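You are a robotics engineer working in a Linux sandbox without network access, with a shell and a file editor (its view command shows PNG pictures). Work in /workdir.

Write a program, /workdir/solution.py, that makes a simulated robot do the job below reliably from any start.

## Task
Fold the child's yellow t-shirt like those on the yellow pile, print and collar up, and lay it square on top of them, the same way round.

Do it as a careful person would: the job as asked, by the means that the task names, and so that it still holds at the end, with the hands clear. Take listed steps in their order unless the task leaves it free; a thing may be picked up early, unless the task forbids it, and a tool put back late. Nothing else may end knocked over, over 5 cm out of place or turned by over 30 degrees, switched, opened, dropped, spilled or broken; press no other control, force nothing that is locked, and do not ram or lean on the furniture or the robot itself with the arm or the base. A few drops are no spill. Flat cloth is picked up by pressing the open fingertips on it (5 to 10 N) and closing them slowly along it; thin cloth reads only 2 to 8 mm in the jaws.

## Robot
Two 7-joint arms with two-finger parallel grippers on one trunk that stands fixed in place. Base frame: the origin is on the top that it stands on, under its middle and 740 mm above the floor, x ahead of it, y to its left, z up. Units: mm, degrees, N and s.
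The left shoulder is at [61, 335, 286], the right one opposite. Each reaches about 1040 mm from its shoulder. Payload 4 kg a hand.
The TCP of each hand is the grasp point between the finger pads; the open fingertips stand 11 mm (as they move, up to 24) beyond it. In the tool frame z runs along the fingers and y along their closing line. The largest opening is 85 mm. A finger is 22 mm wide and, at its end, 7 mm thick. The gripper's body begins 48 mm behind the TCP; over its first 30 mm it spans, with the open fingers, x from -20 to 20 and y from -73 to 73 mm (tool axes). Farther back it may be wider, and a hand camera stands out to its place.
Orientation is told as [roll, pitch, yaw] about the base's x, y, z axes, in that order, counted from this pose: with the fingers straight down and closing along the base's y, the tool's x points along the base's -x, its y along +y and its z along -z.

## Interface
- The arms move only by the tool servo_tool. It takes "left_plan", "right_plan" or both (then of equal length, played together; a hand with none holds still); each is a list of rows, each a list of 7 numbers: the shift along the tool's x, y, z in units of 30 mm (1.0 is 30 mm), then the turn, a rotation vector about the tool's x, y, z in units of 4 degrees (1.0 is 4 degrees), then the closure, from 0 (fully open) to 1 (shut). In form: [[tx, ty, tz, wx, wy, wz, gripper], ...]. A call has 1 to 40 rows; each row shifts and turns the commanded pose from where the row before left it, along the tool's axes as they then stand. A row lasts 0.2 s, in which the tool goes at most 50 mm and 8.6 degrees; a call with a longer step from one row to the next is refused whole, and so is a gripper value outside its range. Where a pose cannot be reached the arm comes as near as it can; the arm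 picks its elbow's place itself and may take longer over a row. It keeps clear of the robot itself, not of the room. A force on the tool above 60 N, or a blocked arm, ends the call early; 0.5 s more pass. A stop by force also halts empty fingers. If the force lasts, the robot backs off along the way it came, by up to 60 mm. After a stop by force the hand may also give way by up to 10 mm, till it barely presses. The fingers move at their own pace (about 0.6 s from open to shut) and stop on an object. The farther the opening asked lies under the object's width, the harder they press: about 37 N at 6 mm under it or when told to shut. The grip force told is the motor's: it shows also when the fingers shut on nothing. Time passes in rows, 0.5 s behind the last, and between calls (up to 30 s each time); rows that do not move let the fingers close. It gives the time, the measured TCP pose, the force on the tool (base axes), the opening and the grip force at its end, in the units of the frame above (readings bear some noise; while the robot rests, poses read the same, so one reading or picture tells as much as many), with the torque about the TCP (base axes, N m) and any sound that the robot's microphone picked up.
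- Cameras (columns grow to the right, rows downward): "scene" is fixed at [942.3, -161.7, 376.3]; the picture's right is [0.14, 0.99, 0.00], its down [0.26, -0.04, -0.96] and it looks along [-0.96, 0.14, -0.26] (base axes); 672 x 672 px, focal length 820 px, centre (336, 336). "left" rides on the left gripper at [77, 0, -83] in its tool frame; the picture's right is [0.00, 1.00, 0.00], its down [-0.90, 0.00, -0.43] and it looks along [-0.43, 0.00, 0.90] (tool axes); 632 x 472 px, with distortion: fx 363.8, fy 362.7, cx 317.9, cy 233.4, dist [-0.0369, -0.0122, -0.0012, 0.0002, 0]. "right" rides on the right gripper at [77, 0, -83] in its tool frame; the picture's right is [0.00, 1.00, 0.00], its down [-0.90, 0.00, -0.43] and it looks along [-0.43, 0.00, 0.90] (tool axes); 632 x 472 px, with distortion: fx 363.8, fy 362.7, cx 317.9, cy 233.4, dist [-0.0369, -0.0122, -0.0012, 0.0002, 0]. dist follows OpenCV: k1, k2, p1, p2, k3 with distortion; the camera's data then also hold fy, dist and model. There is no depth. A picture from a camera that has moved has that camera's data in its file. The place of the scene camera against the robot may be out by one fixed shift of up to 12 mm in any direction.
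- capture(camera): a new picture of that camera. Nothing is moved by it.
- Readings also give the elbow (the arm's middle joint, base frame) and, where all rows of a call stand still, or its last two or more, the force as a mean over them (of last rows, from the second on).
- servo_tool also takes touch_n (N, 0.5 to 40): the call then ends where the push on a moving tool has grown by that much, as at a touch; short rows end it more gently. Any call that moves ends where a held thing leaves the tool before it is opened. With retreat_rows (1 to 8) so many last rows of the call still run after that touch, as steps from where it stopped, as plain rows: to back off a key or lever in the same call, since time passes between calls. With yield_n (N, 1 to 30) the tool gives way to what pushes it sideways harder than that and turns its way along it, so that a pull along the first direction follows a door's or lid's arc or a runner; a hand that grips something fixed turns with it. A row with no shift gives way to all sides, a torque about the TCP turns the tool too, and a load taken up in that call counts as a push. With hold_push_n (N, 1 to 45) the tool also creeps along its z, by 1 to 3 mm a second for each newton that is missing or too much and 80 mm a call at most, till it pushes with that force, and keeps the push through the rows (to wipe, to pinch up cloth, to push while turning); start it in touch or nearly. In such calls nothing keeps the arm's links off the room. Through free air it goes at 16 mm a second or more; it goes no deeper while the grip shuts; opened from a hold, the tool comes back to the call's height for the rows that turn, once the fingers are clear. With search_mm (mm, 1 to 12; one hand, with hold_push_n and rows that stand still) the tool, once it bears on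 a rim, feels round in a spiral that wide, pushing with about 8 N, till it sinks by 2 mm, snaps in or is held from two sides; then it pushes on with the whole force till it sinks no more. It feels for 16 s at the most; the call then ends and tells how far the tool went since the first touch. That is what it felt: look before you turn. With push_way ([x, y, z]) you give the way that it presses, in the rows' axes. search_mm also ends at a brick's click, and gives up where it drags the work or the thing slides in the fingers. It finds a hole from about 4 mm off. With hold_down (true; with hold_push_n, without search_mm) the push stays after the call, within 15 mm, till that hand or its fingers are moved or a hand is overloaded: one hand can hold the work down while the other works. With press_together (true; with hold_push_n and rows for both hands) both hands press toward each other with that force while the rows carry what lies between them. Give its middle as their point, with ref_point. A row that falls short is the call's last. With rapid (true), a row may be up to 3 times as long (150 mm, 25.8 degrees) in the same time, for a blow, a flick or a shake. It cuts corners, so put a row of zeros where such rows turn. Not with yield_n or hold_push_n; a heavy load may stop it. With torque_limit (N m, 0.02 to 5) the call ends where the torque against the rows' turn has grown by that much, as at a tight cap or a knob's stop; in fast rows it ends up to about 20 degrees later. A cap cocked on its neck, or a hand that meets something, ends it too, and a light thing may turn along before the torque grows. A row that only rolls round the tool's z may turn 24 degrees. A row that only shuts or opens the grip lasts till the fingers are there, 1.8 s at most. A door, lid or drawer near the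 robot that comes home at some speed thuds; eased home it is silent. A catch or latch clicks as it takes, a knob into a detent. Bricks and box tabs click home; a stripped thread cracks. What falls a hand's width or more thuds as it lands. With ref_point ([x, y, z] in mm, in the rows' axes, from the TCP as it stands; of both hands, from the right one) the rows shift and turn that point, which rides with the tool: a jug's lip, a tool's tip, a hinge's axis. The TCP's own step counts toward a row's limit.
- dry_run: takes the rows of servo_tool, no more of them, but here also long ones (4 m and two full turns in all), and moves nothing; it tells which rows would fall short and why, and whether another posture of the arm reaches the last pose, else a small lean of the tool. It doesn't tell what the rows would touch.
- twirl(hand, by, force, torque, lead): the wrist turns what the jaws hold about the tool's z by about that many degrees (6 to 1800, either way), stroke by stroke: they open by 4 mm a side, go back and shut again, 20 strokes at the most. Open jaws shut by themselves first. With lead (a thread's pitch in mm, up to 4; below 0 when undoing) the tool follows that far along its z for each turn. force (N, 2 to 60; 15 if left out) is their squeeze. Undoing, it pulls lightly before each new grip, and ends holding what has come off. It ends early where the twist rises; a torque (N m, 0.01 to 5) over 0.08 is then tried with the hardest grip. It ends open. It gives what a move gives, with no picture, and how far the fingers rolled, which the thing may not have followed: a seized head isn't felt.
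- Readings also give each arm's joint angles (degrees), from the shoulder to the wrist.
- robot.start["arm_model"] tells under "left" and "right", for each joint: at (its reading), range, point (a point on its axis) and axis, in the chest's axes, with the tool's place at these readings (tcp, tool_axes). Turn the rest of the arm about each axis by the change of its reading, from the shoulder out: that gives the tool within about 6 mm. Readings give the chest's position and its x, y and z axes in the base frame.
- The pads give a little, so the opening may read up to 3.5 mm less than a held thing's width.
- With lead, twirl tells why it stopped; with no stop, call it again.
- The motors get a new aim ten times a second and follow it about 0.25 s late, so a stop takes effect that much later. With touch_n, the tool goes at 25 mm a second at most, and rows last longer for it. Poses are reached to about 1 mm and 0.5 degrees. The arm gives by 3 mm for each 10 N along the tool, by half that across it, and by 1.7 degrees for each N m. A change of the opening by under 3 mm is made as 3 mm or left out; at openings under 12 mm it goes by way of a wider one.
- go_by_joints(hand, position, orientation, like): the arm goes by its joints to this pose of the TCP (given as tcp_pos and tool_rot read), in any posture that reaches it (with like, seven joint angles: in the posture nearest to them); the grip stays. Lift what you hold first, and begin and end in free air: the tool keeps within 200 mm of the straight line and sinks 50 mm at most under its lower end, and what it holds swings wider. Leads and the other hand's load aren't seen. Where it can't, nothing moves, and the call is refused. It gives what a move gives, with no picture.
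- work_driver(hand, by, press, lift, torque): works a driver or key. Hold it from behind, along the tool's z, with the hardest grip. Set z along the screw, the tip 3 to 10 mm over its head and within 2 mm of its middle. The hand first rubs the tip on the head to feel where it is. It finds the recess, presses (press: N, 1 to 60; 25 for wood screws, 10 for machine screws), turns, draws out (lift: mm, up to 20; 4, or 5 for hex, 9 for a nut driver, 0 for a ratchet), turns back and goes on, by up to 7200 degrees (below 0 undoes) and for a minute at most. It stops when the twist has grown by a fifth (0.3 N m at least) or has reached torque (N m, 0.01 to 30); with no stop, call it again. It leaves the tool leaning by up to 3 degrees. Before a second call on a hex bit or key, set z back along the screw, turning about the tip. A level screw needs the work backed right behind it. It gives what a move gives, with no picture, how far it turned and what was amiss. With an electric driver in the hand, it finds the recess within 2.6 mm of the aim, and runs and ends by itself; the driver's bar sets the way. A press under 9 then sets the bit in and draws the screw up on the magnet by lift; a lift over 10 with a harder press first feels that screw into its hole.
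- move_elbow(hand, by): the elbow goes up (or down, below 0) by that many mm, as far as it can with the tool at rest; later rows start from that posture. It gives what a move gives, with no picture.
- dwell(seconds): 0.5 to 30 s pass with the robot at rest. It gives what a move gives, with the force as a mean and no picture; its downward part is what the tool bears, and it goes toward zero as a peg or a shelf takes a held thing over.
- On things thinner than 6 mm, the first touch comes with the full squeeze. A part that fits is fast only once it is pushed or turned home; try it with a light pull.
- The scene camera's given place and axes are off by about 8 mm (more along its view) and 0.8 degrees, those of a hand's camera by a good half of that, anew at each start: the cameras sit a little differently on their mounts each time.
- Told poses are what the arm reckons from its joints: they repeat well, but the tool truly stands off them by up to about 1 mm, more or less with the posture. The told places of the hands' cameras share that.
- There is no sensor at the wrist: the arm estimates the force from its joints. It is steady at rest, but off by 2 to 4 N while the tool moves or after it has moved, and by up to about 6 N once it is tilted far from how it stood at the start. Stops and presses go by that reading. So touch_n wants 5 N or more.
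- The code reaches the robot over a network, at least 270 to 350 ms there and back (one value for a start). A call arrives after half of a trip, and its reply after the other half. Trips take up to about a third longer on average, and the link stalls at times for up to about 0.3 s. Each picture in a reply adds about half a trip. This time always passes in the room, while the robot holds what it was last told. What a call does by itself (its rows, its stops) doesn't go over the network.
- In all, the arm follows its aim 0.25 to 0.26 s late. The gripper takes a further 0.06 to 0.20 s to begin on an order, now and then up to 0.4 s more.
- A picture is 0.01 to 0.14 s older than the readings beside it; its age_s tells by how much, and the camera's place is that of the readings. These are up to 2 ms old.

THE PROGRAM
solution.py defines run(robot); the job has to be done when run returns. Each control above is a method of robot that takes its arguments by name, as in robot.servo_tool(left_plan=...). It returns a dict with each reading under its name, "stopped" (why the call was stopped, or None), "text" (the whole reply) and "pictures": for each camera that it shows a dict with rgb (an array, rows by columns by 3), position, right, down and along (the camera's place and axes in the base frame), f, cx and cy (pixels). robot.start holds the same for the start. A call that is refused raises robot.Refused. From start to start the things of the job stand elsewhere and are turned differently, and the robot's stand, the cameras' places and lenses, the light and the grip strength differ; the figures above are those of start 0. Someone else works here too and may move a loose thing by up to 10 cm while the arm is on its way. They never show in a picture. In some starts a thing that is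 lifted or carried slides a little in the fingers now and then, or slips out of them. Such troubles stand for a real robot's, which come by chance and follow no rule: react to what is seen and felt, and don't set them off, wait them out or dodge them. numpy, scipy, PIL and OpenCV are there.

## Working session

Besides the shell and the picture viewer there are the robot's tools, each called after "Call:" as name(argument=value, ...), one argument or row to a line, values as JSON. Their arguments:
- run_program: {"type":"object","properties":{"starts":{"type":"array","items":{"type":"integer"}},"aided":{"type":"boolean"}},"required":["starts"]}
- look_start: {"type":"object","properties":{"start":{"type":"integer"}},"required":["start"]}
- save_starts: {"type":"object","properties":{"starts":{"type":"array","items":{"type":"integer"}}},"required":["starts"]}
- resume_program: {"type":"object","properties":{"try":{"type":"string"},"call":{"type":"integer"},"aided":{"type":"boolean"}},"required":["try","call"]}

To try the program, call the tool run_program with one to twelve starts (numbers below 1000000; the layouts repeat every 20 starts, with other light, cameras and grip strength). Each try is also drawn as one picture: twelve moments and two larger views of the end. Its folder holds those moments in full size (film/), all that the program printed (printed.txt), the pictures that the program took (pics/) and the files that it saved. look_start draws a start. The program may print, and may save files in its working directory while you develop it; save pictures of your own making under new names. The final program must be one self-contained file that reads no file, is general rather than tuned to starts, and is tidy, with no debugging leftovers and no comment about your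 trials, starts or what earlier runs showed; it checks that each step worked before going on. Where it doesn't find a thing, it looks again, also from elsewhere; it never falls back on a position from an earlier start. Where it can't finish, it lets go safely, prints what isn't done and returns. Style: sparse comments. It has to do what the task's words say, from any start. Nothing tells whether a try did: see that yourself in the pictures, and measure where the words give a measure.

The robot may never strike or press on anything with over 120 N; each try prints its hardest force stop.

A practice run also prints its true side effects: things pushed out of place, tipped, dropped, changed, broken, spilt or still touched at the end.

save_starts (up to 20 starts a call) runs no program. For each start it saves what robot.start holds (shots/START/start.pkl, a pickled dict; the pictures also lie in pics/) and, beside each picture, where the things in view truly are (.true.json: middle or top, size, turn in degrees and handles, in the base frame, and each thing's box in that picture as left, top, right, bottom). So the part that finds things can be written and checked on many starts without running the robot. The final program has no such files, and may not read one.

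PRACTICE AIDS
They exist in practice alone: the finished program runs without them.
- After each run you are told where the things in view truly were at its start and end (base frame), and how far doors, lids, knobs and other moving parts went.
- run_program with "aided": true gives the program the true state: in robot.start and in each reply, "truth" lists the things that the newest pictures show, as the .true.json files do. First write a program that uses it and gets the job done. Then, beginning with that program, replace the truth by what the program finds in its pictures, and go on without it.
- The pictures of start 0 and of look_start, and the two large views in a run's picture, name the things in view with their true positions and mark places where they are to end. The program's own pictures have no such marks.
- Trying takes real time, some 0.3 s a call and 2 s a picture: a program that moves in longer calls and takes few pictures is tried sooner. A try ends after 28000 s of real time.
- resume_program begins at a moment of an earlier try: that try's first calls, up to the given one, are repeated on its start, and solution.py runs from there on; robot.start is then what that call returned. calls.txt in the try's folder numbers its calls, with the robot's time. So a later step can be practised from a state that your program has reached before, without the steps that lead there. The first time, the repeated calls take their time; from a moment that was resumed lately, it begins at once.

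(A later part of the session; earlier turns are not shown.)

View /workdir/v/a.jpg

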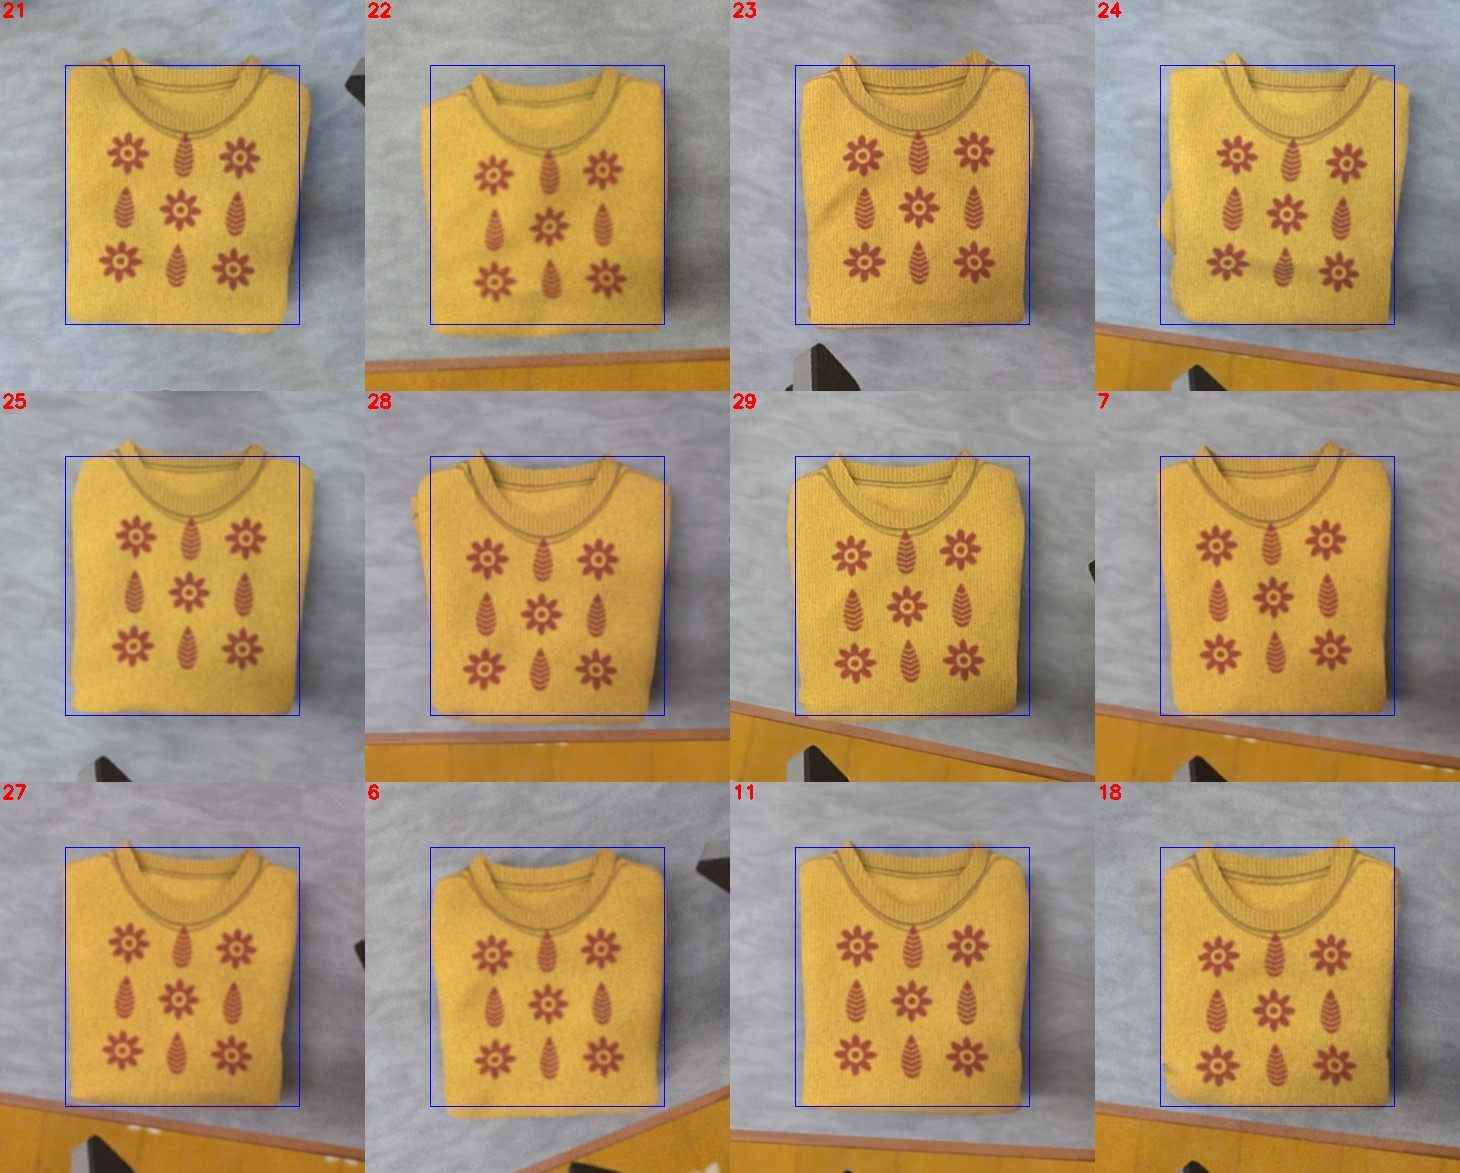

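```bash
cd /workdir && sed -n 420,835p dev/main.py
```

```text
        return np.median(profile(self.a, self.b, b - 10, b + 10)[1])

    def side_at(self, side, a):
        return np.median(profile(side * self.b, self.a, a - 10, a + 10)[1])

    def has_print(self):
        return len(self.print_points) > 0.025 * self.area

    def print_box(self, F):
        """Middle and size of the print in the axes of F."""
        low, high = np.percentile(F.local(self.print_points), [1, 99], axis=1)
        return (low + high) / 2, high - low

    def seam_at(self, heading):
        """Strength of the darkest line along the end that faces heading."""
        F = self.square(heading).frame
        a, b = np.mgrid[-55:-8, -45:45]
        cells = np.moveaxis(F.at(a[..., None], b[..., None])[..., :2] - GRID_ORIGIN, -1, 0)
        lines = ndimage.gaussian_laplace(np.log(self.view.image[..., 1] + np.float32(5)), 1.5)
        return np.median(ndimage.uniform_filter1d(ndimage.map_coordinates(lines, cells, order=1), 15).max(0))

    def fold_heading(self, expected):
        """A packet's fold is the end without the seams of hem and collar."""
        turned = self.seam_at(expected) > max(0.01, 3 * self.seam_at(expected + 180))
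        return (expected + 180 * turned + 90) % 360 - 90


def mount_error(reference, patches, same_camera):
    """Shift and turn of a camera on its mount that bring its outlines of one flat thing onto the reference."""
    def outlines(fix):
        first = reference.outline_with(fix) if same_camera else reference.outline
        return first, [patch.outline_with(fix) for patch in patches]

    def gaps(fix, pairs):
        first, others = outlines(fix)
        across = [np.sum((points[i] - first[j]) * reference.normal[j], 1) for points, (i, j) in zip(others, pairs)]
        return np.concatenate(across + [fix / [3, 3, 5, 0.3, 0.3, 0.4]])

    fix = NO_FIX
    for limit in (20, 8, 4):
        first, others = outlines(fix)
        pairs = []
        for points, patch in zip(others, patches):
            distance, nearest = spatial.cKDTree(first).query(points)
            alike = np.sum(patch.normal * reference.normal[nearest], 1) > 0.9
            good = np.flatnonzero((distance < limit) & alike)[::4]
            pairs.append((good, nearest[good]))
        fix = optimize.least_squares(gaps, fix, args=(pairs,), loss="soft_l1").x
    matched = pairs and all(len(good) > 50 for good, _ in pairs)
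    if not matched or np.abs(fix[:3]).max() > 20 or np.abs(fix[3:]).max() > 2:
        raise Trouble("the views of the shirt do not agree")
    return fix


class Eyes:
    def __init__(self, arms):
        self.arms = arms
        self.fix = dict.fromkeys(HANDS, NO_FIX)
        self.table = None

    def table_x(self, y):
        return self.table[0] + self.table[1] * y

    def view(self, hand, z):
        picture = self.arms.robot.capture(camera=hand)["pictures"][hand]
        if self.table is None:
            self.table = table_end(picture, self.fix[hand])
        return View(picture, self.fix[hand], z, self.table)

    def look(self, hand, spot, height, z, yaw=None):
        """A view straight down onto spot."""
        yaw = (45 if hand == "left" else 0) if yaw is None else yaw
        self.arms.rest([h for h in HANDS if h != hand])
        self.arms.move({hand: [(Frame(spot, yaw).at(35, 0, height), tool(yaw, 25), 0.0)]})
        return self.view(hand, z)

    def find(self, name, hand, spot, height, z, fits):
        """The patch nearest to spot that fits, seen from right above it."""
        spot = np.array(spot[:2], float)
        for offset in ([0, 0], [0, -110], [0, 110], [-70, 0], [50, 0]):
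            place = spot + offset
            for _ in range(3):
                found = [p for p in self.look(hand, place, height, z).patches() if fits(p)]
                if not found:
                    break
                patch = min(found, key=lambda p: np.linalg.norm(p.middle - spot))
                if np.linalg.norm(patch.middle - place) < 70 or np.linalg.norm(patch.middle + [50, 0] - place) < 50:
                    return patch
                place = patch.middle + [20, 0]
        raise CannotFinish(f"the {name} was not found")

    def calibrate(self, shirt):
        """Finds how both hand cameras sit on their mounts, from more views of the flat shirt."""
        def same(view):
            return [patch for patch in view.patches() if patch.area > 50000]

        x, y = shirt.middle
        others = same(self.look("right", [x + 110, y - 70], 170, 3, 0))
        others += same(self.look("right", [x + 30, y - 30], 320, 3, -90))
        self.fix["right"] = mount_error(shirt, others, True)
        self.table = table_end(shirt.view.picture, self.fix["right"])
        shirt.outline = shirt.outline_with(self.fix["right"])
        self.arms.rest()
        self.fix["left"] = mount_error(shirt, same(self.look("left", [x + 70, y + 150], 290, 3)), False)


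# ---------------------------------------------------------------- the job

class Job:
    def __init__(self, robot):
        self.arms = Arms(robot)
        self.eyes = Eyes(self.arms)
        self.shirt = self.pile = None
        self.spot = np.array([340.0, 0.0])  # where the shirt is expected,
        self.heading = 0.0  # and which way its hem or fold faces
        self.half_width = self.full_length = self.crease = None
        self.folded = False
        self.packet_length = None
        self.target = None  # the pile's frame, once the shirt lies on it

    # -- looking

    def survey(self):
        self.arms.rest()
        shirt = self.eyes.find("shirt", "right", self.spot, 335, 3, lambda p: p.area > 70000 and not p.has_print())
        self.eyes.calibrate(shirt)
        shirt.square(0)
        if shirt.a[np.abs(shirt.b).argmax()] > -shirt.length / 2:
            raise CannotFinish("the shirt does not lie with its collar toward the robot")
        self.half_width, self.full_length = shirt.width / 2, shirt.length
        self.spot = shirt.centre().origin + [30, 0, 0]
        self.see_pile([350, shirt.middle[1] + 320])
        self.crease = self.pile.width / 2 - 2

    def see_pile(self, spot):
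        pile = self.eyes.find("pile", "left", spot, 290, 30, lambda p: p.has_print() and 15000 < p.area < 50000)
        if pile.print_box(pile.square(0).centre())[0][0] < 0:
            raise CannotFinish("the pile's collars do not point toward the robot")
        self.pile = pile

    def see_shirt(self):
        height, z = (260, 13) if self.folded else (335, 3)
        shirt = self.eyes.find("shirt", "right", self.spot, height, z, lambda p: p.area > 15000 and not p.has_print())
        shirt.square(shirt.fold_heading(self.heading) if self.folded else self.heading)
        self.shirt, self.heading = shirt, shirt.frame.yaw
        self.spot = shirt.centre().origin + [0 if self.folded else 30, 0, 0]
        if self.folded and shirt.length > 0.85 * self.full_length:
            self.folded, self.packet_length = False, None
            raise Trouble("the hem has fallen back")
        if not self.folded and self.table_left() > 10:
            self.full_length = max(self.full_length, shirt.length)

    def table_left(self):
        """Room between the shirt and the table's end."""
        x, y = self.shirt.outline.T
        return (self.eyes.table_x(y) - x).min()

    def make_sure_unmoved(self, hand):
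        if self.eyes.view(hand, self.shirt.view.z).find_again(self.shirt):
            raise Trouble("the shirt was moved")

    def centre_line(self):
        """Frame at the hem, on the line from the middle of the neck to the middle of the open shirt's hem."""
        shirt = self.shirt
        neck = shirt.b[shirt.a < 9 - shirt.length]
        neck = (neck.min() + neck.max()) / 2
        guesses = [0] + [side * (shirt.side_at(side, -25) - self.half_width) for side in (1, -1)]
        hem = min(guesses, key=lambda b: abs(b - neck))
        hem = hem if abs(hem - neck) < 18 else neck
        return Frame(shirt.frame.at(0, hem), shirt.frame.yaw + np.degrees(np.arctan2(hem - neck, shirt.length)))

    def loose_edges(self, side):
        """For each hand, the place (a, b) on the edge where that side still lies outside its crease."""
        a, b = self.centre_line().local(self.shirt.outline)
        b = b * side
        sleeve, hem = HANDS[::side]
        tip = np.argmax(np.where(a < -0.5 * self.shirt.length, b, 0))
        corner = np.argmax(np.where(a > -0.15 * self.shirt.length, b + 0.15 * a, -np.inf))
        hem_end = a[(b > b[corner] - 35) & (b < b[corner] - 15)].max(initial=a[corner])
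        along = min(a[corner], hem_end - 20)
        edges = {sleeve: (a[tip] + 2, b[tip]), hem: (along, np.median(profile(b, a, along - 10, along + 10)[1]))}
        return {h: edge for h, edge in edges.items() if edge[1] > self.crease + (26 if h == sleeve else 18)}

    # -- handling

    def grasp(self, points, R, bite, inward, height, thickness, via):
        self.arms.rest()
        self.arms.move({h: [tips_at(points[h] + via[h] + UP * 110, R[h], bite + 8, inward),
                            tips_at(points[h] + UP * 55, R[h], bite + 8, inward)] for h in points})
        self.make_sure_unmoved("right" if "right" in points else "left")
        self.arms.pinch(points, R, bite, inward, height, thickness)

    def grasp_end(self, way, bite, pitch, height, thickness):
        """Takes the straight end, which faces away from the robot (way 1) or toward it (-1), by its corners.
        Returns its frame, pointing away from the robot, and half the distance between the hands."""
        shirt = self.shirt
        F = Frame(shirt.frame.origin, shirt.frame.yaw - 180 * (way < 0))
        span = max(HALF_SPAN, shirt.width / 2 - 24)
        points = {h: F.at(way * (shirt.end_at(way * SIDE[h] * span) - bite), SIDE[h] * span) for h in HANDS}
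        self.grasp(points, facing(points, F, pitch), bite, -way * F.a, dict.fromkeys(HANDS, height), thickness,
                   {h: SIDE[h] * F.b * 70 + F.a * 20 for h in HANDS})
        return F, span

    def press_and_slide(self, point, R, by, shift):
        """Presses the open fingertips on the shirt, turns it about them and shifts it."""
        arms = self.arms
        arms.move({"right": [tips_at(point + UP * 100, R, 85)]})
        self.make_sure_unmoved("right")
        height = arms.touch("right", point, R, 35) - 1
        if height > 22:
            raise Trouble("the fingers did not land on the shirt")
        point = point + UP * height
        way = [tips_at(point, turn(UP, t) @ R, 85) for t in np.linspace(0, by, int(abs(by) / 6) + 2)]
        self.spot, self.heading = self.spot + shift, self.heading + by
        arms.move({"right": way + [tips_at(point + shift, way[-1][1], 85)]}, step=15)
        arms.move({"right": [arms.shifted("right", UP * 40), arms.shifted("right", UP * 130)]}, step=30)
        arms.rest(["right"])

    def draw_back(self, attempt):
        """Draws a shirt that reaches the table's end toward the robot by its neck."""
        shirt = self.shirt
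        F = self.centre_line()
        point = F.at(65 - shirt.length, 0)
        distance = min(self.full_length - shirt.length + 30 + 15 * attempt, point[0] - 120)
        if distance < 10:
            raise CannotFinish("the shirt has no room on the table")
        R, _ = upright("right", point - F.a * distance, F)
        self.press_and_slide(point, R, 0, -F.a * distance)

    def fold_side(self, side, attempt):
        arms, F, edges = self.arms, self.centre_line(), self.loose_edges(side)
        sleeve = HANDS[::side][0]
        inward, bite = -side * F.b, SIDE_BITE + 3 * attempt
        points = {h: F.at(a, side * (b - bite)) for h, (a, b) in edges.items()}
        R, pitch = {}, {}
        for h in edges:
            R[h], pitch[h] = upright(h, points[h], F, -4 * side)
        self.grasp(points, R, bite, inward, {h: 0.5 * (h == sleeve) - 0.4 * attempt for h in edges}, 0.6,
                   {h: F.a * 40 * (h == sleeve) for h in edges})

        # The far side is left room for the fingers by drawing the shirt away from the pile.
        gap = spatial.cKDTree(self.pile.outline).query(self.shirt.outline)[0].min()
        draw = -inward * max(0, 50 - gap) * (side < 0 and len(edges) == 2)
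        path = [({h: points[h] + draw + UP * 5 for h in edges}, R)]
        for t in np.linspace(0, 1, 13)[1:]:
            points, R = {}, {}
            for h, (a, b) in edges.items():
                crease, slack, low = (self.crease, 16, 14 + 2 * side) if h == sleeve else (self.crease - TAPER, 5, 12)
                radius = b - bite - crease
                points[h] = draw + F.at(a - radius * (1 - np.cos(np.pi * t)) * TAPER / 300,
                                        side * (crease + radius * np.cos(np.pi * t) + slack * t),
                                        4 + 0.55 * max(radius, 0) * np.sin(np.pi * t) + (low - 4) * min(1, 3 * t))
                R[h], _ = upright(h, points[h], F, -4 * side * (1 - t), pitch[h] * (1 - t))
            path.append((points, R))
        arms.carry(path, 35, no_return=0.45)
        arms.let_go(points, R, inward)
        arms.move({h: [arms.shifted(h, UP * 100 + (F.a * 20 - inward * 90 if h == sleeve else inward * 150))]
                   for h in edges})

    def fold_half(self, attempt):
        arms, length, bite = self.arms, self.shirt.length, HEM_BITE + 3 * attempt
        F, span = self.grasp_end(1, bite, 8, 2 - 0.5 * attempt, 1)

        # The strip is first drawn outward, so that the hands can stay upright over the collar.
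        chest = self.pile.length + 8
        fold_x = min(460, self.eyes.table_x(F.origin[1]) - 35)
        draw = max(15, fold_x - F.at(chest - 15 - length, 0)[0])
        crease, radius = draw + chest - length, length - chest - bite
        self.spot = self.spot + F.a * draw / 2
        arms.carry([holding(F.ahead(draw * t - bite), span, 15, 8) for t in (0.2, 0.6, 1)], 35)
        path = [holding(F.ahead(crease + radius * np.cos(np.pi * t) + 14 * t), span,
                        15 + 0.65 * radius * np.sin(np.pi * t) + 3 * t, 8 * (1 - t))
                for t in np.linspace(0, 1, 15)[1:]]
        arms.carry(path, 35, no_return=0.45)
        self.spot, self.folded = F.at(crease - chest / 2, 0), True
        arms.let_go(*path[-1], -F.a)
        arms.move({h: [arms.shifted(h, F.a * 80 + SIDE[h] * F.b * 70 + UP * 110)] for h in HANDS})

    def lifting_place(self):
        """Where the middle of the packet's fold should lie for both hands to reach it well."""
        y = min(0, self.pile.outline[:, 1].min() - self.shirt.width / 2 - 45)
        return np.array([min(340, self.eyes.table_x(y) - self.packet_length + 25), y, 0])

    def ready_to_lift(self):
        F = self.shirt.frame
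        off = F.origin - self.lifting_place()
        return abs(F.yaw - 180) < 12 and -25 < off[0] < 60 and abs(off[1]) < 35

    def turn_round(self, attempt):
        """Turns the packet's fold toward the robot and slides it to the lifting place."""
        F = self.shirt.frame
        middle = F.at(-self.packet_length / 2, 0)
        goal = self.lifting_place() + [self.packet_length / 2 + 5, 0, 0]
        by = (180 - F.yaw + 270) % 360 - 270
        by += np.clip(by / 20, -3, 3)
        start = np.clip(0, -200 - by, 0) if by < -100 else -60
        self.press_and_slide(middle, tool(start), by, goal - middle)

    def pile_height(self):
        self.see_pile(self.pile.middle)
        F = self.pile.frame
        point = F.at(-0.35 * self.pile.length, 0)
        top = self.arms.touch("left", point, upright("left", point + UP * 35, F)[0], 75)
        self.arms.withdraw()
        if top < 12:
            raise Trouble("the fingers did not land on the pile")
        return top

    def lay_on_pile(self, attempt):
        arms, top = self.arms, self.pile_height()
        bite, lean = FOLD_BITE + 3 * attempt, -11
        F, span = self.grasp_end(-1, bite, lean, 7 - attempt, 4.5 - attempt)
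        hang = self.packet_length + 8 - 0.7 * bite
        collar = -self.packet_length / 2 - 13

        def drag_on(G):
            return next((d for d in range(DRAG, 15, -2) if not crowded(pair(G.ahead(collar - d), span), G, 30)), 15)

        def swing(start, end):
            return [holding(start.toward(end, t * t * (3 - 2 * t)), span, top + hang + 20, 0)
                    for t in np.linspace(0, 1, 15)]

        path = [holding(F.ahead(bite + 0.7 * hang * (1 - np.cos(t * np.pi / 2))), span,
                        12 + (hang - 10) * np.sin(t * np.pi / 2), lean * (1 - t)) for t in np.linspace(0, 1, 8)[1:]]
        G = self.pile.centre()
        over = G.ahead(collar - drag_on(G))
        arms.carry(path + swing(F.ahead(bite + 0.7 * hang), over), 30)
        moved = self.eyes.view("right", self.pile.view.z).find_again(self.pile)
        if moved:
            G = Frame(G.origin[:2] + moved[1], G.yaw + moved[0])
            arms.carry(swing(over, G.ahead(collar - drag_on(G))), 30, no_return=-1)

        # The collar comes down short of its place, and is drawn in so that both halves lie taut.
        drag, path = drag_on(G), []
        for t in np.linspace(0, 1, 15):
            forward = 0.9 * t + 0.1 * np.sin(t * np.pi / 2)
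            high = 0.9 * (1 - t) + 0.1 * np.cos(t * np.pi / 2)
            path.append(holding(G.ahead(collar + hang * forward - drag * (1 - t)), span,
                                top + hang * high + 16 * t - 0.7 * drag * (1 - t), 20 * t))
        self.target = G
        arms.carry(path, 25, no_return=-1)
        arms.let_go(*path[-1], G.a, brush=30, dip=0, width=30)
        arms.move({h: [arms.shifted(h, SIDE[h] * G.b * 50 + UP * 110 - G.a * 30)] for h in HANDS})

    # -- the course of the work

    def check_packet(self):
        shirt = self.shirt
        if self.table_left() > 14 or self.packet_length is None:
            self.packet_length = shirt.length
        box = np.ptp(shirt.a) * np.ptp(shirt.b)
        if abs(self.packet_length - self.pile.length) > 45 or abs(shirt.width - self.pile.width) > 40 \
                or shirt.area < 0.7 * box:
            raise CannotFinish("it has fallen into a heap that the hands cannot straighten")

    def check_pile(self):
        G, pile = self.target, self.pile
        stack = self.eyes.find("pile", "left", G.origin, 290, 48, Patch.has_print)
        a, b = G.local(stack.outline)
        near = np.abs(b) < pile.width
        beyond = max(np.abs(a[near]).max() - pile.length / 2, np.abs(b[a < 0.4 * pile.length]).max() - pile.width / 2)
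        if beyond > 30:
            raise CannotFinish(f"it lies on the pile, but {beyond:.0f} mm past its edge")
        (middle, size), (model_middle, model_size) = stack.print_box(G), pile.print_box(pile.centre())
        if np.any(np.abs(middle - model_middle) > [45, 25]) or np.any(np.abs(size / model_size - 1.1) > 0.2):
            raise CannotFinish("it lies on the pile, but its print does not show smooth in the middle")

    def next_step(self):
        if self.folded:
            self.check_packet()
            if not self.ready_to_lift():
                return "turning the packet round", self.turn_round
            return "laying it on the pile", self.lay_on_pile
        draw_back = "drawing it back from the table's end", self.draw_back
        if self.shirt.length < self.full_length - 15 and self.table_left() < 5:
            return draw_back
        if self.shirt.length < self.full_length - 45:
            raise CannotFinish("it has fallen into a heap that the hands cannot straighten")
        for side, name in ((-1, "right"), (1, "left")):
            if self.loose_edges(side):
                return f"folding the {name} side in", partial(self.fold_side, side)
        return draw_back if self.table_left() < 5 else ("folding the hem up", self.fold_half)

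    def work(self):
        """Looks, does the step that the shirt calls for, and looks again."""
        attempts = {}
        while self.target is None:
            name = "looking at it"
            try:
                if self.crease is None:
                    self.survey()
                self.see_shirt()
                name, step = self.next_step()
                step(attempts.get(name, 0))
            except Trouble as trouble:
                print(f"While {name}: {trouble}.")
                self.arms.withdraw()
                self.arms.rest()
            attempts[name] = attempts.get(name, 0) + 1
            if attempts[name] >= 4 and self.target is None:
                raise CannotFinish(f"{name} did not work")
        self.check_pile()


def run(robot):
    job = Job(robot)
    try:
        job.work()
        print("The shirt lies folded on the pile.")
    except (Trouble, CannotFinish) as reason:
        print(f"Not done: the shirt is not folded square on the pile ({reason}).")
    try:
        job.arms.withdraw()
        job.arms.rest()
    except Trouble as trouble:
        print(f"The hands could not go back to rest: {trouble}.")
```

```bash
cd /workdir && ls runs/015_start18 runs/015_start18/film runs/015_start18/pics | head -80; cat runs/015_start18/log.txt | cut -c1-330 | tail -30
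```

```text
runs/015_start18:
calls.txt
film
film.png
log.txt
pics
printed.txt
solution.py

runs/015_start18/film:
00_0s.png
01_23s.png
02_44s.png
03_57s.png
04_77s.png
05_90s.png
06_110s.png
07_123s.png
08_150s.png
09_171s.png
10_201s.png
11_223s.png

runs/015_start18/pics:
000_left.json
000_left.png
000_right.json
000_right.png
000_scene.json
000_scene.png
005_right.json
005_right.png
007_right.json
007_right.png
010_right.json
010_right.png
013_right.json
013_right.png
017_left.json
017_left.png
019_left.json
019_left.png
023_right.json
023_right.png
027_right.json
027_right.png
039_right.json
039_right.png
043_right.json
043_right.png
055_right.json
055_right.png
059_right.json
059_right.png
073_right.json
073_right.png
075_right.json
075_right.png
085_right.json
085_right.png
089_left.json
089_left.png
096_right.json
096_right.png
103_right.json
103_right.png
110_left.json
110_left.png
[seen] t=132.8
    left [430.3, 359.7, 240.0] [0.0, 0.0, 35.2] F [-0.2, -3.0, -1.1] w 20.4 0.2 J [-34.0, 16.5, -37.0, 103.9, 11.0, 63.2, 137.9]
    right [417.4, -88.0, 259.2] [0.1, 25.0, 0.1] F [0.2, 0.5, -0.7] w 85.2 0.1 J [0.7, 45.7, -54.3, 69.9, 16.6, 97.1, 129.1]
T seen {'name': 'yellow t-shirt', 'centre': [386.0, -86.0, 12.0], 'corners': [[468.0, -7.0, 10.0], [280.0, -12.0, 16.0], [280.0, -163.0, 14.0], [466.0, -168.0, 21.0]], 'top_z': 35.0, 'own_corners': [[280.0, -75.0, 2.0], [284.0, -103.0, 2.0], [371.0, -38.0, 9.0], [367.0, -122.0, 12.0]], 'lies_open': 0.27, 'neck': [298.0, -84.0, 2
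STEP turning the packet round []
TOUCH 10.594182781897047
SHIRT True [342.8  -5.3   0. ] 181.5 178 172 0.95 left 1
[seen] t=165.7
    left [430.3, 359.6, 239.9] [0.0, 0.1, 35.2] F [0.1, -2.7, -0.6] w 20.4 0.1 J [-34.0, 16.5, -37.0, 103.9, 11.0, 63.2, 137.9]
    right [476.4, 0.8, 260.6] [0.2, 24.9, 0.1] F [-0.3, 0.3, -0.1] w 85.2 0.0 J [18.9, 55.3, -41.6, 40.9, 14.7, 108.8, 132.1]
T seen {'name': 'yellow t-shirt', 'centre': [426.0, -2.0, 11.0], 'corners': [[528.0, 79.0, 13.0], [343.0, 77.0, 21.0], [352.0, -90.0, 16.0], [532.0, -72.0, 17.0]], 'top_z': 35.0, 'own_corners': [[530.0, -9.0, 2.0], [526.0, 19.0, 2.0], [441.0, -50.0, 6.0], [442.0, 35.0, 13.0]], 'lies_open': 0.27, 'neck': [513.0, 0.0, 2.0]}
STEP laying it on the pile []
PILE [413.1 231.2   0. ] 4.7 183 169
TOUCH 37.394182781897044
[shut] t=193.1
    left [366.2, 70.7, 34.6] [-11.9, 20.6, 87.2] F [-0.7, -0.4, 2.5] w 7.2 17.1 J [11.9, 38.7, -25.6, 135.6, -15.2, -12.3, 76.6]
    right [371.6, -80.0, 34.4] [12.0, 20.6, -84.3] F [-0.3, 0.6, 2.8] w 7.2 26.1 J [7.4, 39.4, -27.7, 134.9, -15.7, -10.5, 82.9]
T shut {'name': 'yellow t-shirt', 'centre': [428.0, -3.0, 11.0], 'corners': [[527.0, 79.0, 15.0], [367.0, 78.0, 24.0], [376.0, -91.0, 11.0], [533.0, -73.0, 15.0]], 'top_z': 37.0, 'own_corners': [[530.0, -10.0, 2.0], [525.0, 18.0, 2.0], [441.0, -51.0, 6.0], [443.0, 35.0, 13.0]], 'lies_open': 0.25, 'neck': [512.0, 0.0, 2.0]}
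[carried] t=200.8
    left [252.7, 294.2, 263.5] [-0.1, 20.9, 94.7] F [0.2, 2.6, -0.3] w 6.8 17.1 J [-24.1, -11.0, -1.3, 128.8, -21.4, 70.3, 116.8]
    right [265.1, 143.9, 263.6] [-0.1, 21.0, -85.3] F [-0.4, 1.1, -2.1] w 7.2 24.8 J [42.4, 20.8, -23.3, 95.1, -3.8, 47.7, 33.8]
T carried {'name': 'yellow t-shirt', 'centre': [262.0, 217.0, 177.0], 'corners': [[306.0, 282.0, 87.0], [242.0, 294.0, 213.0], [257.0, 138.0, 232.0], [309.0, 154.0, 86.0]], 'top_z': 266.0, 'own_corners': [[273.0, 202.0, 77.0], [258.0, 245.0, 78.0], [258.0, 168.0, 153.0], [254.0, 252.0, 157.0]], 'lies_open': 0.08, 'neck': [254.0,
[carried] t=206.1
    left [484.5, 313.1, 77.8] [21.3, 19.8, 102.2] F [-1.6, 0.1, 2.1] w 6.8 17.0 J [-12.5, 46.6, -1.9, 89.5, -19.0, 67.1, 103.6]
    right [496.1, 162.5, 78.8] [-21.6, 19.7, -92.7] F [1.2, 1.3, -0.1] w 6.8 24.9 J [27.8, 66.5, -23.3, 47.1, -7.6, 72.9, 55.2]
T carried {'name': 'yellow t-shirt', 'centre': [423.0, 230.0, 53.0], 'corners': [[483.0, 319.0, 67.0], [323.0, 309.0, 45.0], [352.0, 133.0, 48.0], [496.0, 159.0, 71.0]], 'top_z': 80.0, 'own_corners': [[330.0, 200.0, 50.0], [330.0, 254.0, 50.0], [401.0, 179.0, 56.0], [402.0, 266.0, 50.0]], 'lies_open': 0.25, 'neck': [329.0, 215.0
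[end] t=219.2
    left [437.3, 255.8, 289.1] [-0.2, 24.9, 44.9] F [1.1, -1.4, -1.3] w 85.2 0.0 J [-13.2, 25.2, -16.5, 84.1, -11.4, 88.7, 134.3]
    right [430.1, -359.5, 239.7] [0.1, 0.0, -35.1] F [0.6, 0.6, -1.8] w 30.0 0.0 J [-33.2, 16.2, -35.8, 104.1, 10.5, 63.0, 138.5]
T end {'name': 'yellow t-shirt', 'centre': [425.0, 230.0, 52.0], 'corners': [[502.0, 319.0, 51.0], [324.0, 311.0, 45.0], [351.0, 134.0, 49.0], [515.0, 162.0, 50.0]], 'top_z': 70.0, 'own_corners': [[330.0, 201.0, 50.0], [330.0, 255.0, 51.0], [402.0, 179.0, 56.0], [402.0, 266.0, 50.0]], 'lies_open': 0.28, 'neck': [329.0, 216.0, 52
```

View /workdir/runs/015_start18/film.png

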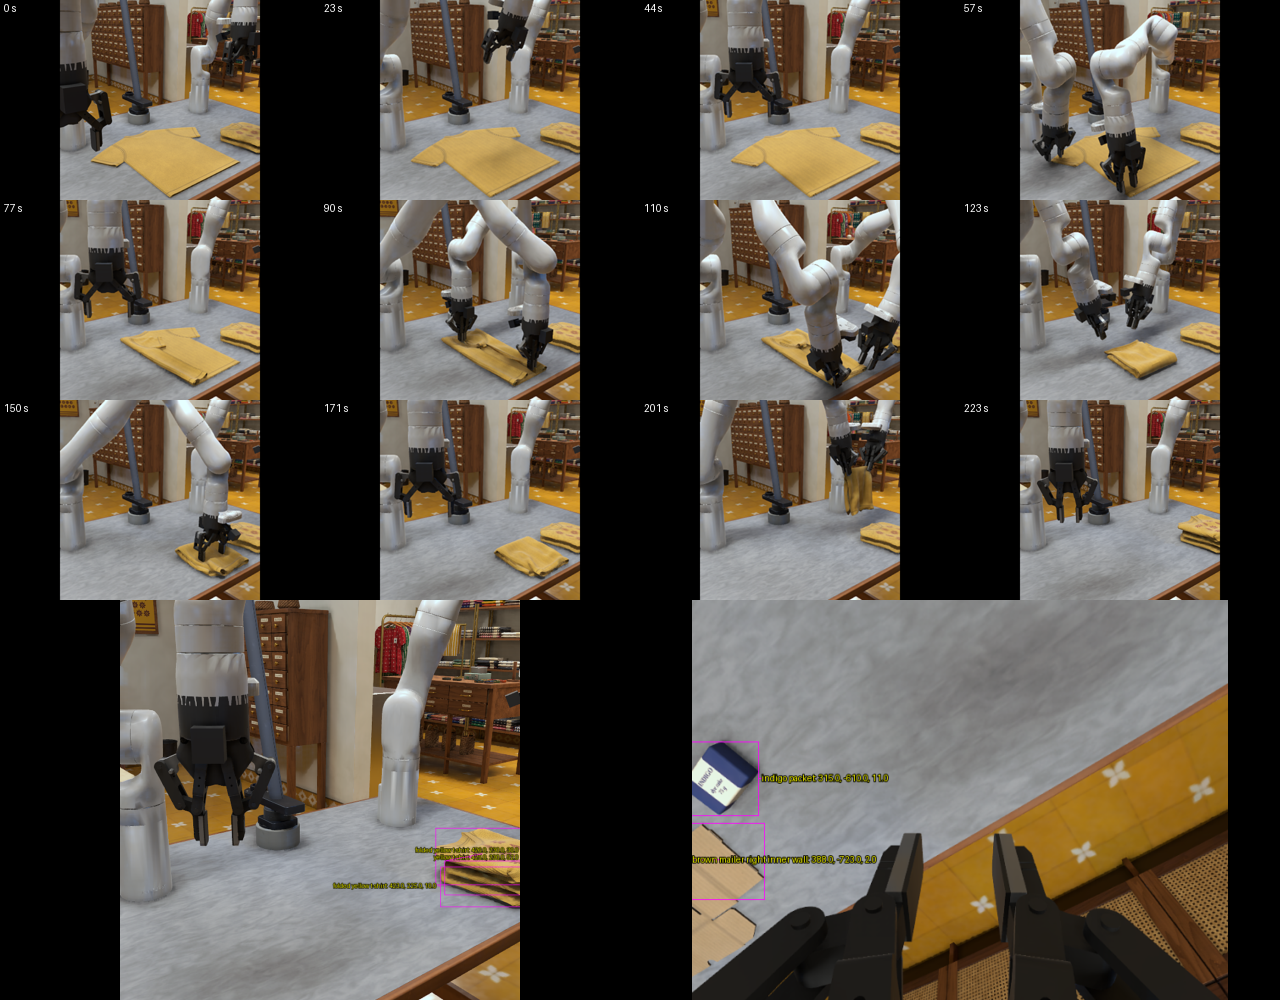

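```bash
cd /workdir && cat dev/hook.py; cat dev/var.py; cat runs/015_start18/printed.txt | cut -c1-1200; grep "^T end" runs/015_start18/log.txt
```

```text
import os
def log(*a): print(*a, file=open("log.txt", "a"))
def number(): return int(os.getcwd().split("start")[-1].split("_")[0])
V = dict(drop=None)
def say(s, tag):
    r = s.now
    log(f"[{tag}] t={r['t']}")
    for h in HANDS:
        log("   ", h, r[h+"_tcp_pos"], r[h+"_tool_rot"], "F", r[h+"_wrist_force"], "w", r[h+"_gripper_width"], r[h+"_grip_force"], "J", r[h+"_joint angles"])
    for x in r.get("truth") or []:
        if x["name"] == "yellow t-shirt": log("T", tag, x)
def after(cls, name, fn):
    old = getattr(cls, name)
    def new(self, *a, **k):
        r = None
        try:
            r = old(self, *a, **k); return r
        finally:
            try: fn(self, r, *a)
            except Exception as e: log("HOOK", name, repr(e))
    setattr(cls, name, new)
after(Arms, "pinch", lambda s, r, *a: say(s, "shut"))
after(Arms, "carry", lambda s, r, *a: say(s, "carried"))
after(Arms, "touch", lambda s, r, *a: log("TOUCH", r))
after(Arms, "move", lambda s, r, *a: ("out of reach" in s.now["text"] or s.now["stopped"] and not r) and log("SHORT", s.now["stopped"], [l for l in s.now["text"].splitlines() if "reach" in l]))
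after(View, "find_again", lambda s, r, *a: r and log("MOVED", r))
after(Eyes, "calibrate", lambda s, r, *a: log("FIX", [f.round(1).tolist() for f in s.fix.values()], s.table))
after(Job, "see_pile", lambda s, r, *a: log("PILE", s.pile.centre().origin.round(1), round(s.pile.frame.yaw, 1), round(s.pile.length), round(s.pile.width)))
after(Job, "see_shirt", lambda s, r: (log("SHIRT", s.folded, s.shirt.frame.origin.round(1), round(s.heading, 1), round(s.shirt.length), round(s.shirt.width), round(s.shirt.area / np.ptp(s.shirt.a) / np.ptp(s.shirt.b), 2), "left", round(s.table_left())), say(s.arms, "seen")))
after(Job, "next_step", lambda s, r: log("STEP", r[0], [] if s.folded else [{h: np.round(e).tolist() for h, e in s.loose_edges(k).items()} for k in (-1, 1)]))
after(Job, "check_pile", lambda s, r: say(s.arms, "end"))
CARRIES = [0]
_carry, _move = Arms.carry, Arms.move
def carry(self, path, step, **k):
    CARRIES[0] += 1
    if V["drop"] and V["drop"][0] == CARRIES[0]:
        _, hands, share = V["drop"]
        def move(ways, step):
            del self.move
            n = int(len(path) * share)
            _move(self, {h: w[:n] + [p[:2] + (closure(20) if h in hands else 1.0,) for p in (w[n - 1], w[n - 1], w[n])] for h, w in ways.items()}, step)
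            raise Trouble("test drop")
        self.move = move
    return _carry(self, path, step, **k)
Arms.carry = carry
_run = run
def run(robot):
    var = VAR.get(number(), {}); log(var)
    V.update(var); globals().update({k: v for k, v in var.items() if k.isupper()})
    _run(robot)
VAR = {21: dict(drop=(1, ["left"], 0.35)), 22: dict(drop=(2, ["left"], 0.7)), 28: dict(drop=(2, ["right"], 0.6)),
       23: dict(drop=(4, ["right"], 0.2)), 24: dict(drop=(4, ["left"], 0.55)), 25: dict(drop=(3, ["left"], 0.7)),
       29: dict(drop=(6, ["left"], 0.5))}
The shirt lies folded on the pile.
T end {'name': 'yellow t-shirt', 'centre': [425.0, 230.0, 52.0], 'corners': [[502.0, 319.0, 51.0], [324.0, 311.0, 45.0], [351.0, 134.0, 49.0], [515.0, 162.0, 50.0]], 'top_z': 70.0, 'own_corners': [[330.0, 201.0, 50.0], [330.0, 255.0, 51.0], [402.0, 179.0, 56.0], [402.0, 266.0, 50.0]], 'lies_open': 0.28, 'neck': [329.0, 216.0, 52.0]}
```

```bash
cd /workdir && cp dev/main.py solution.py && cp dev/main.py dev/main_v3.py && python -c "import ast,sys; ast.parse(open('solution.py').read())" && python -m pyflakes solution.py
```

```text
python3.13: No module named pyflakes
```

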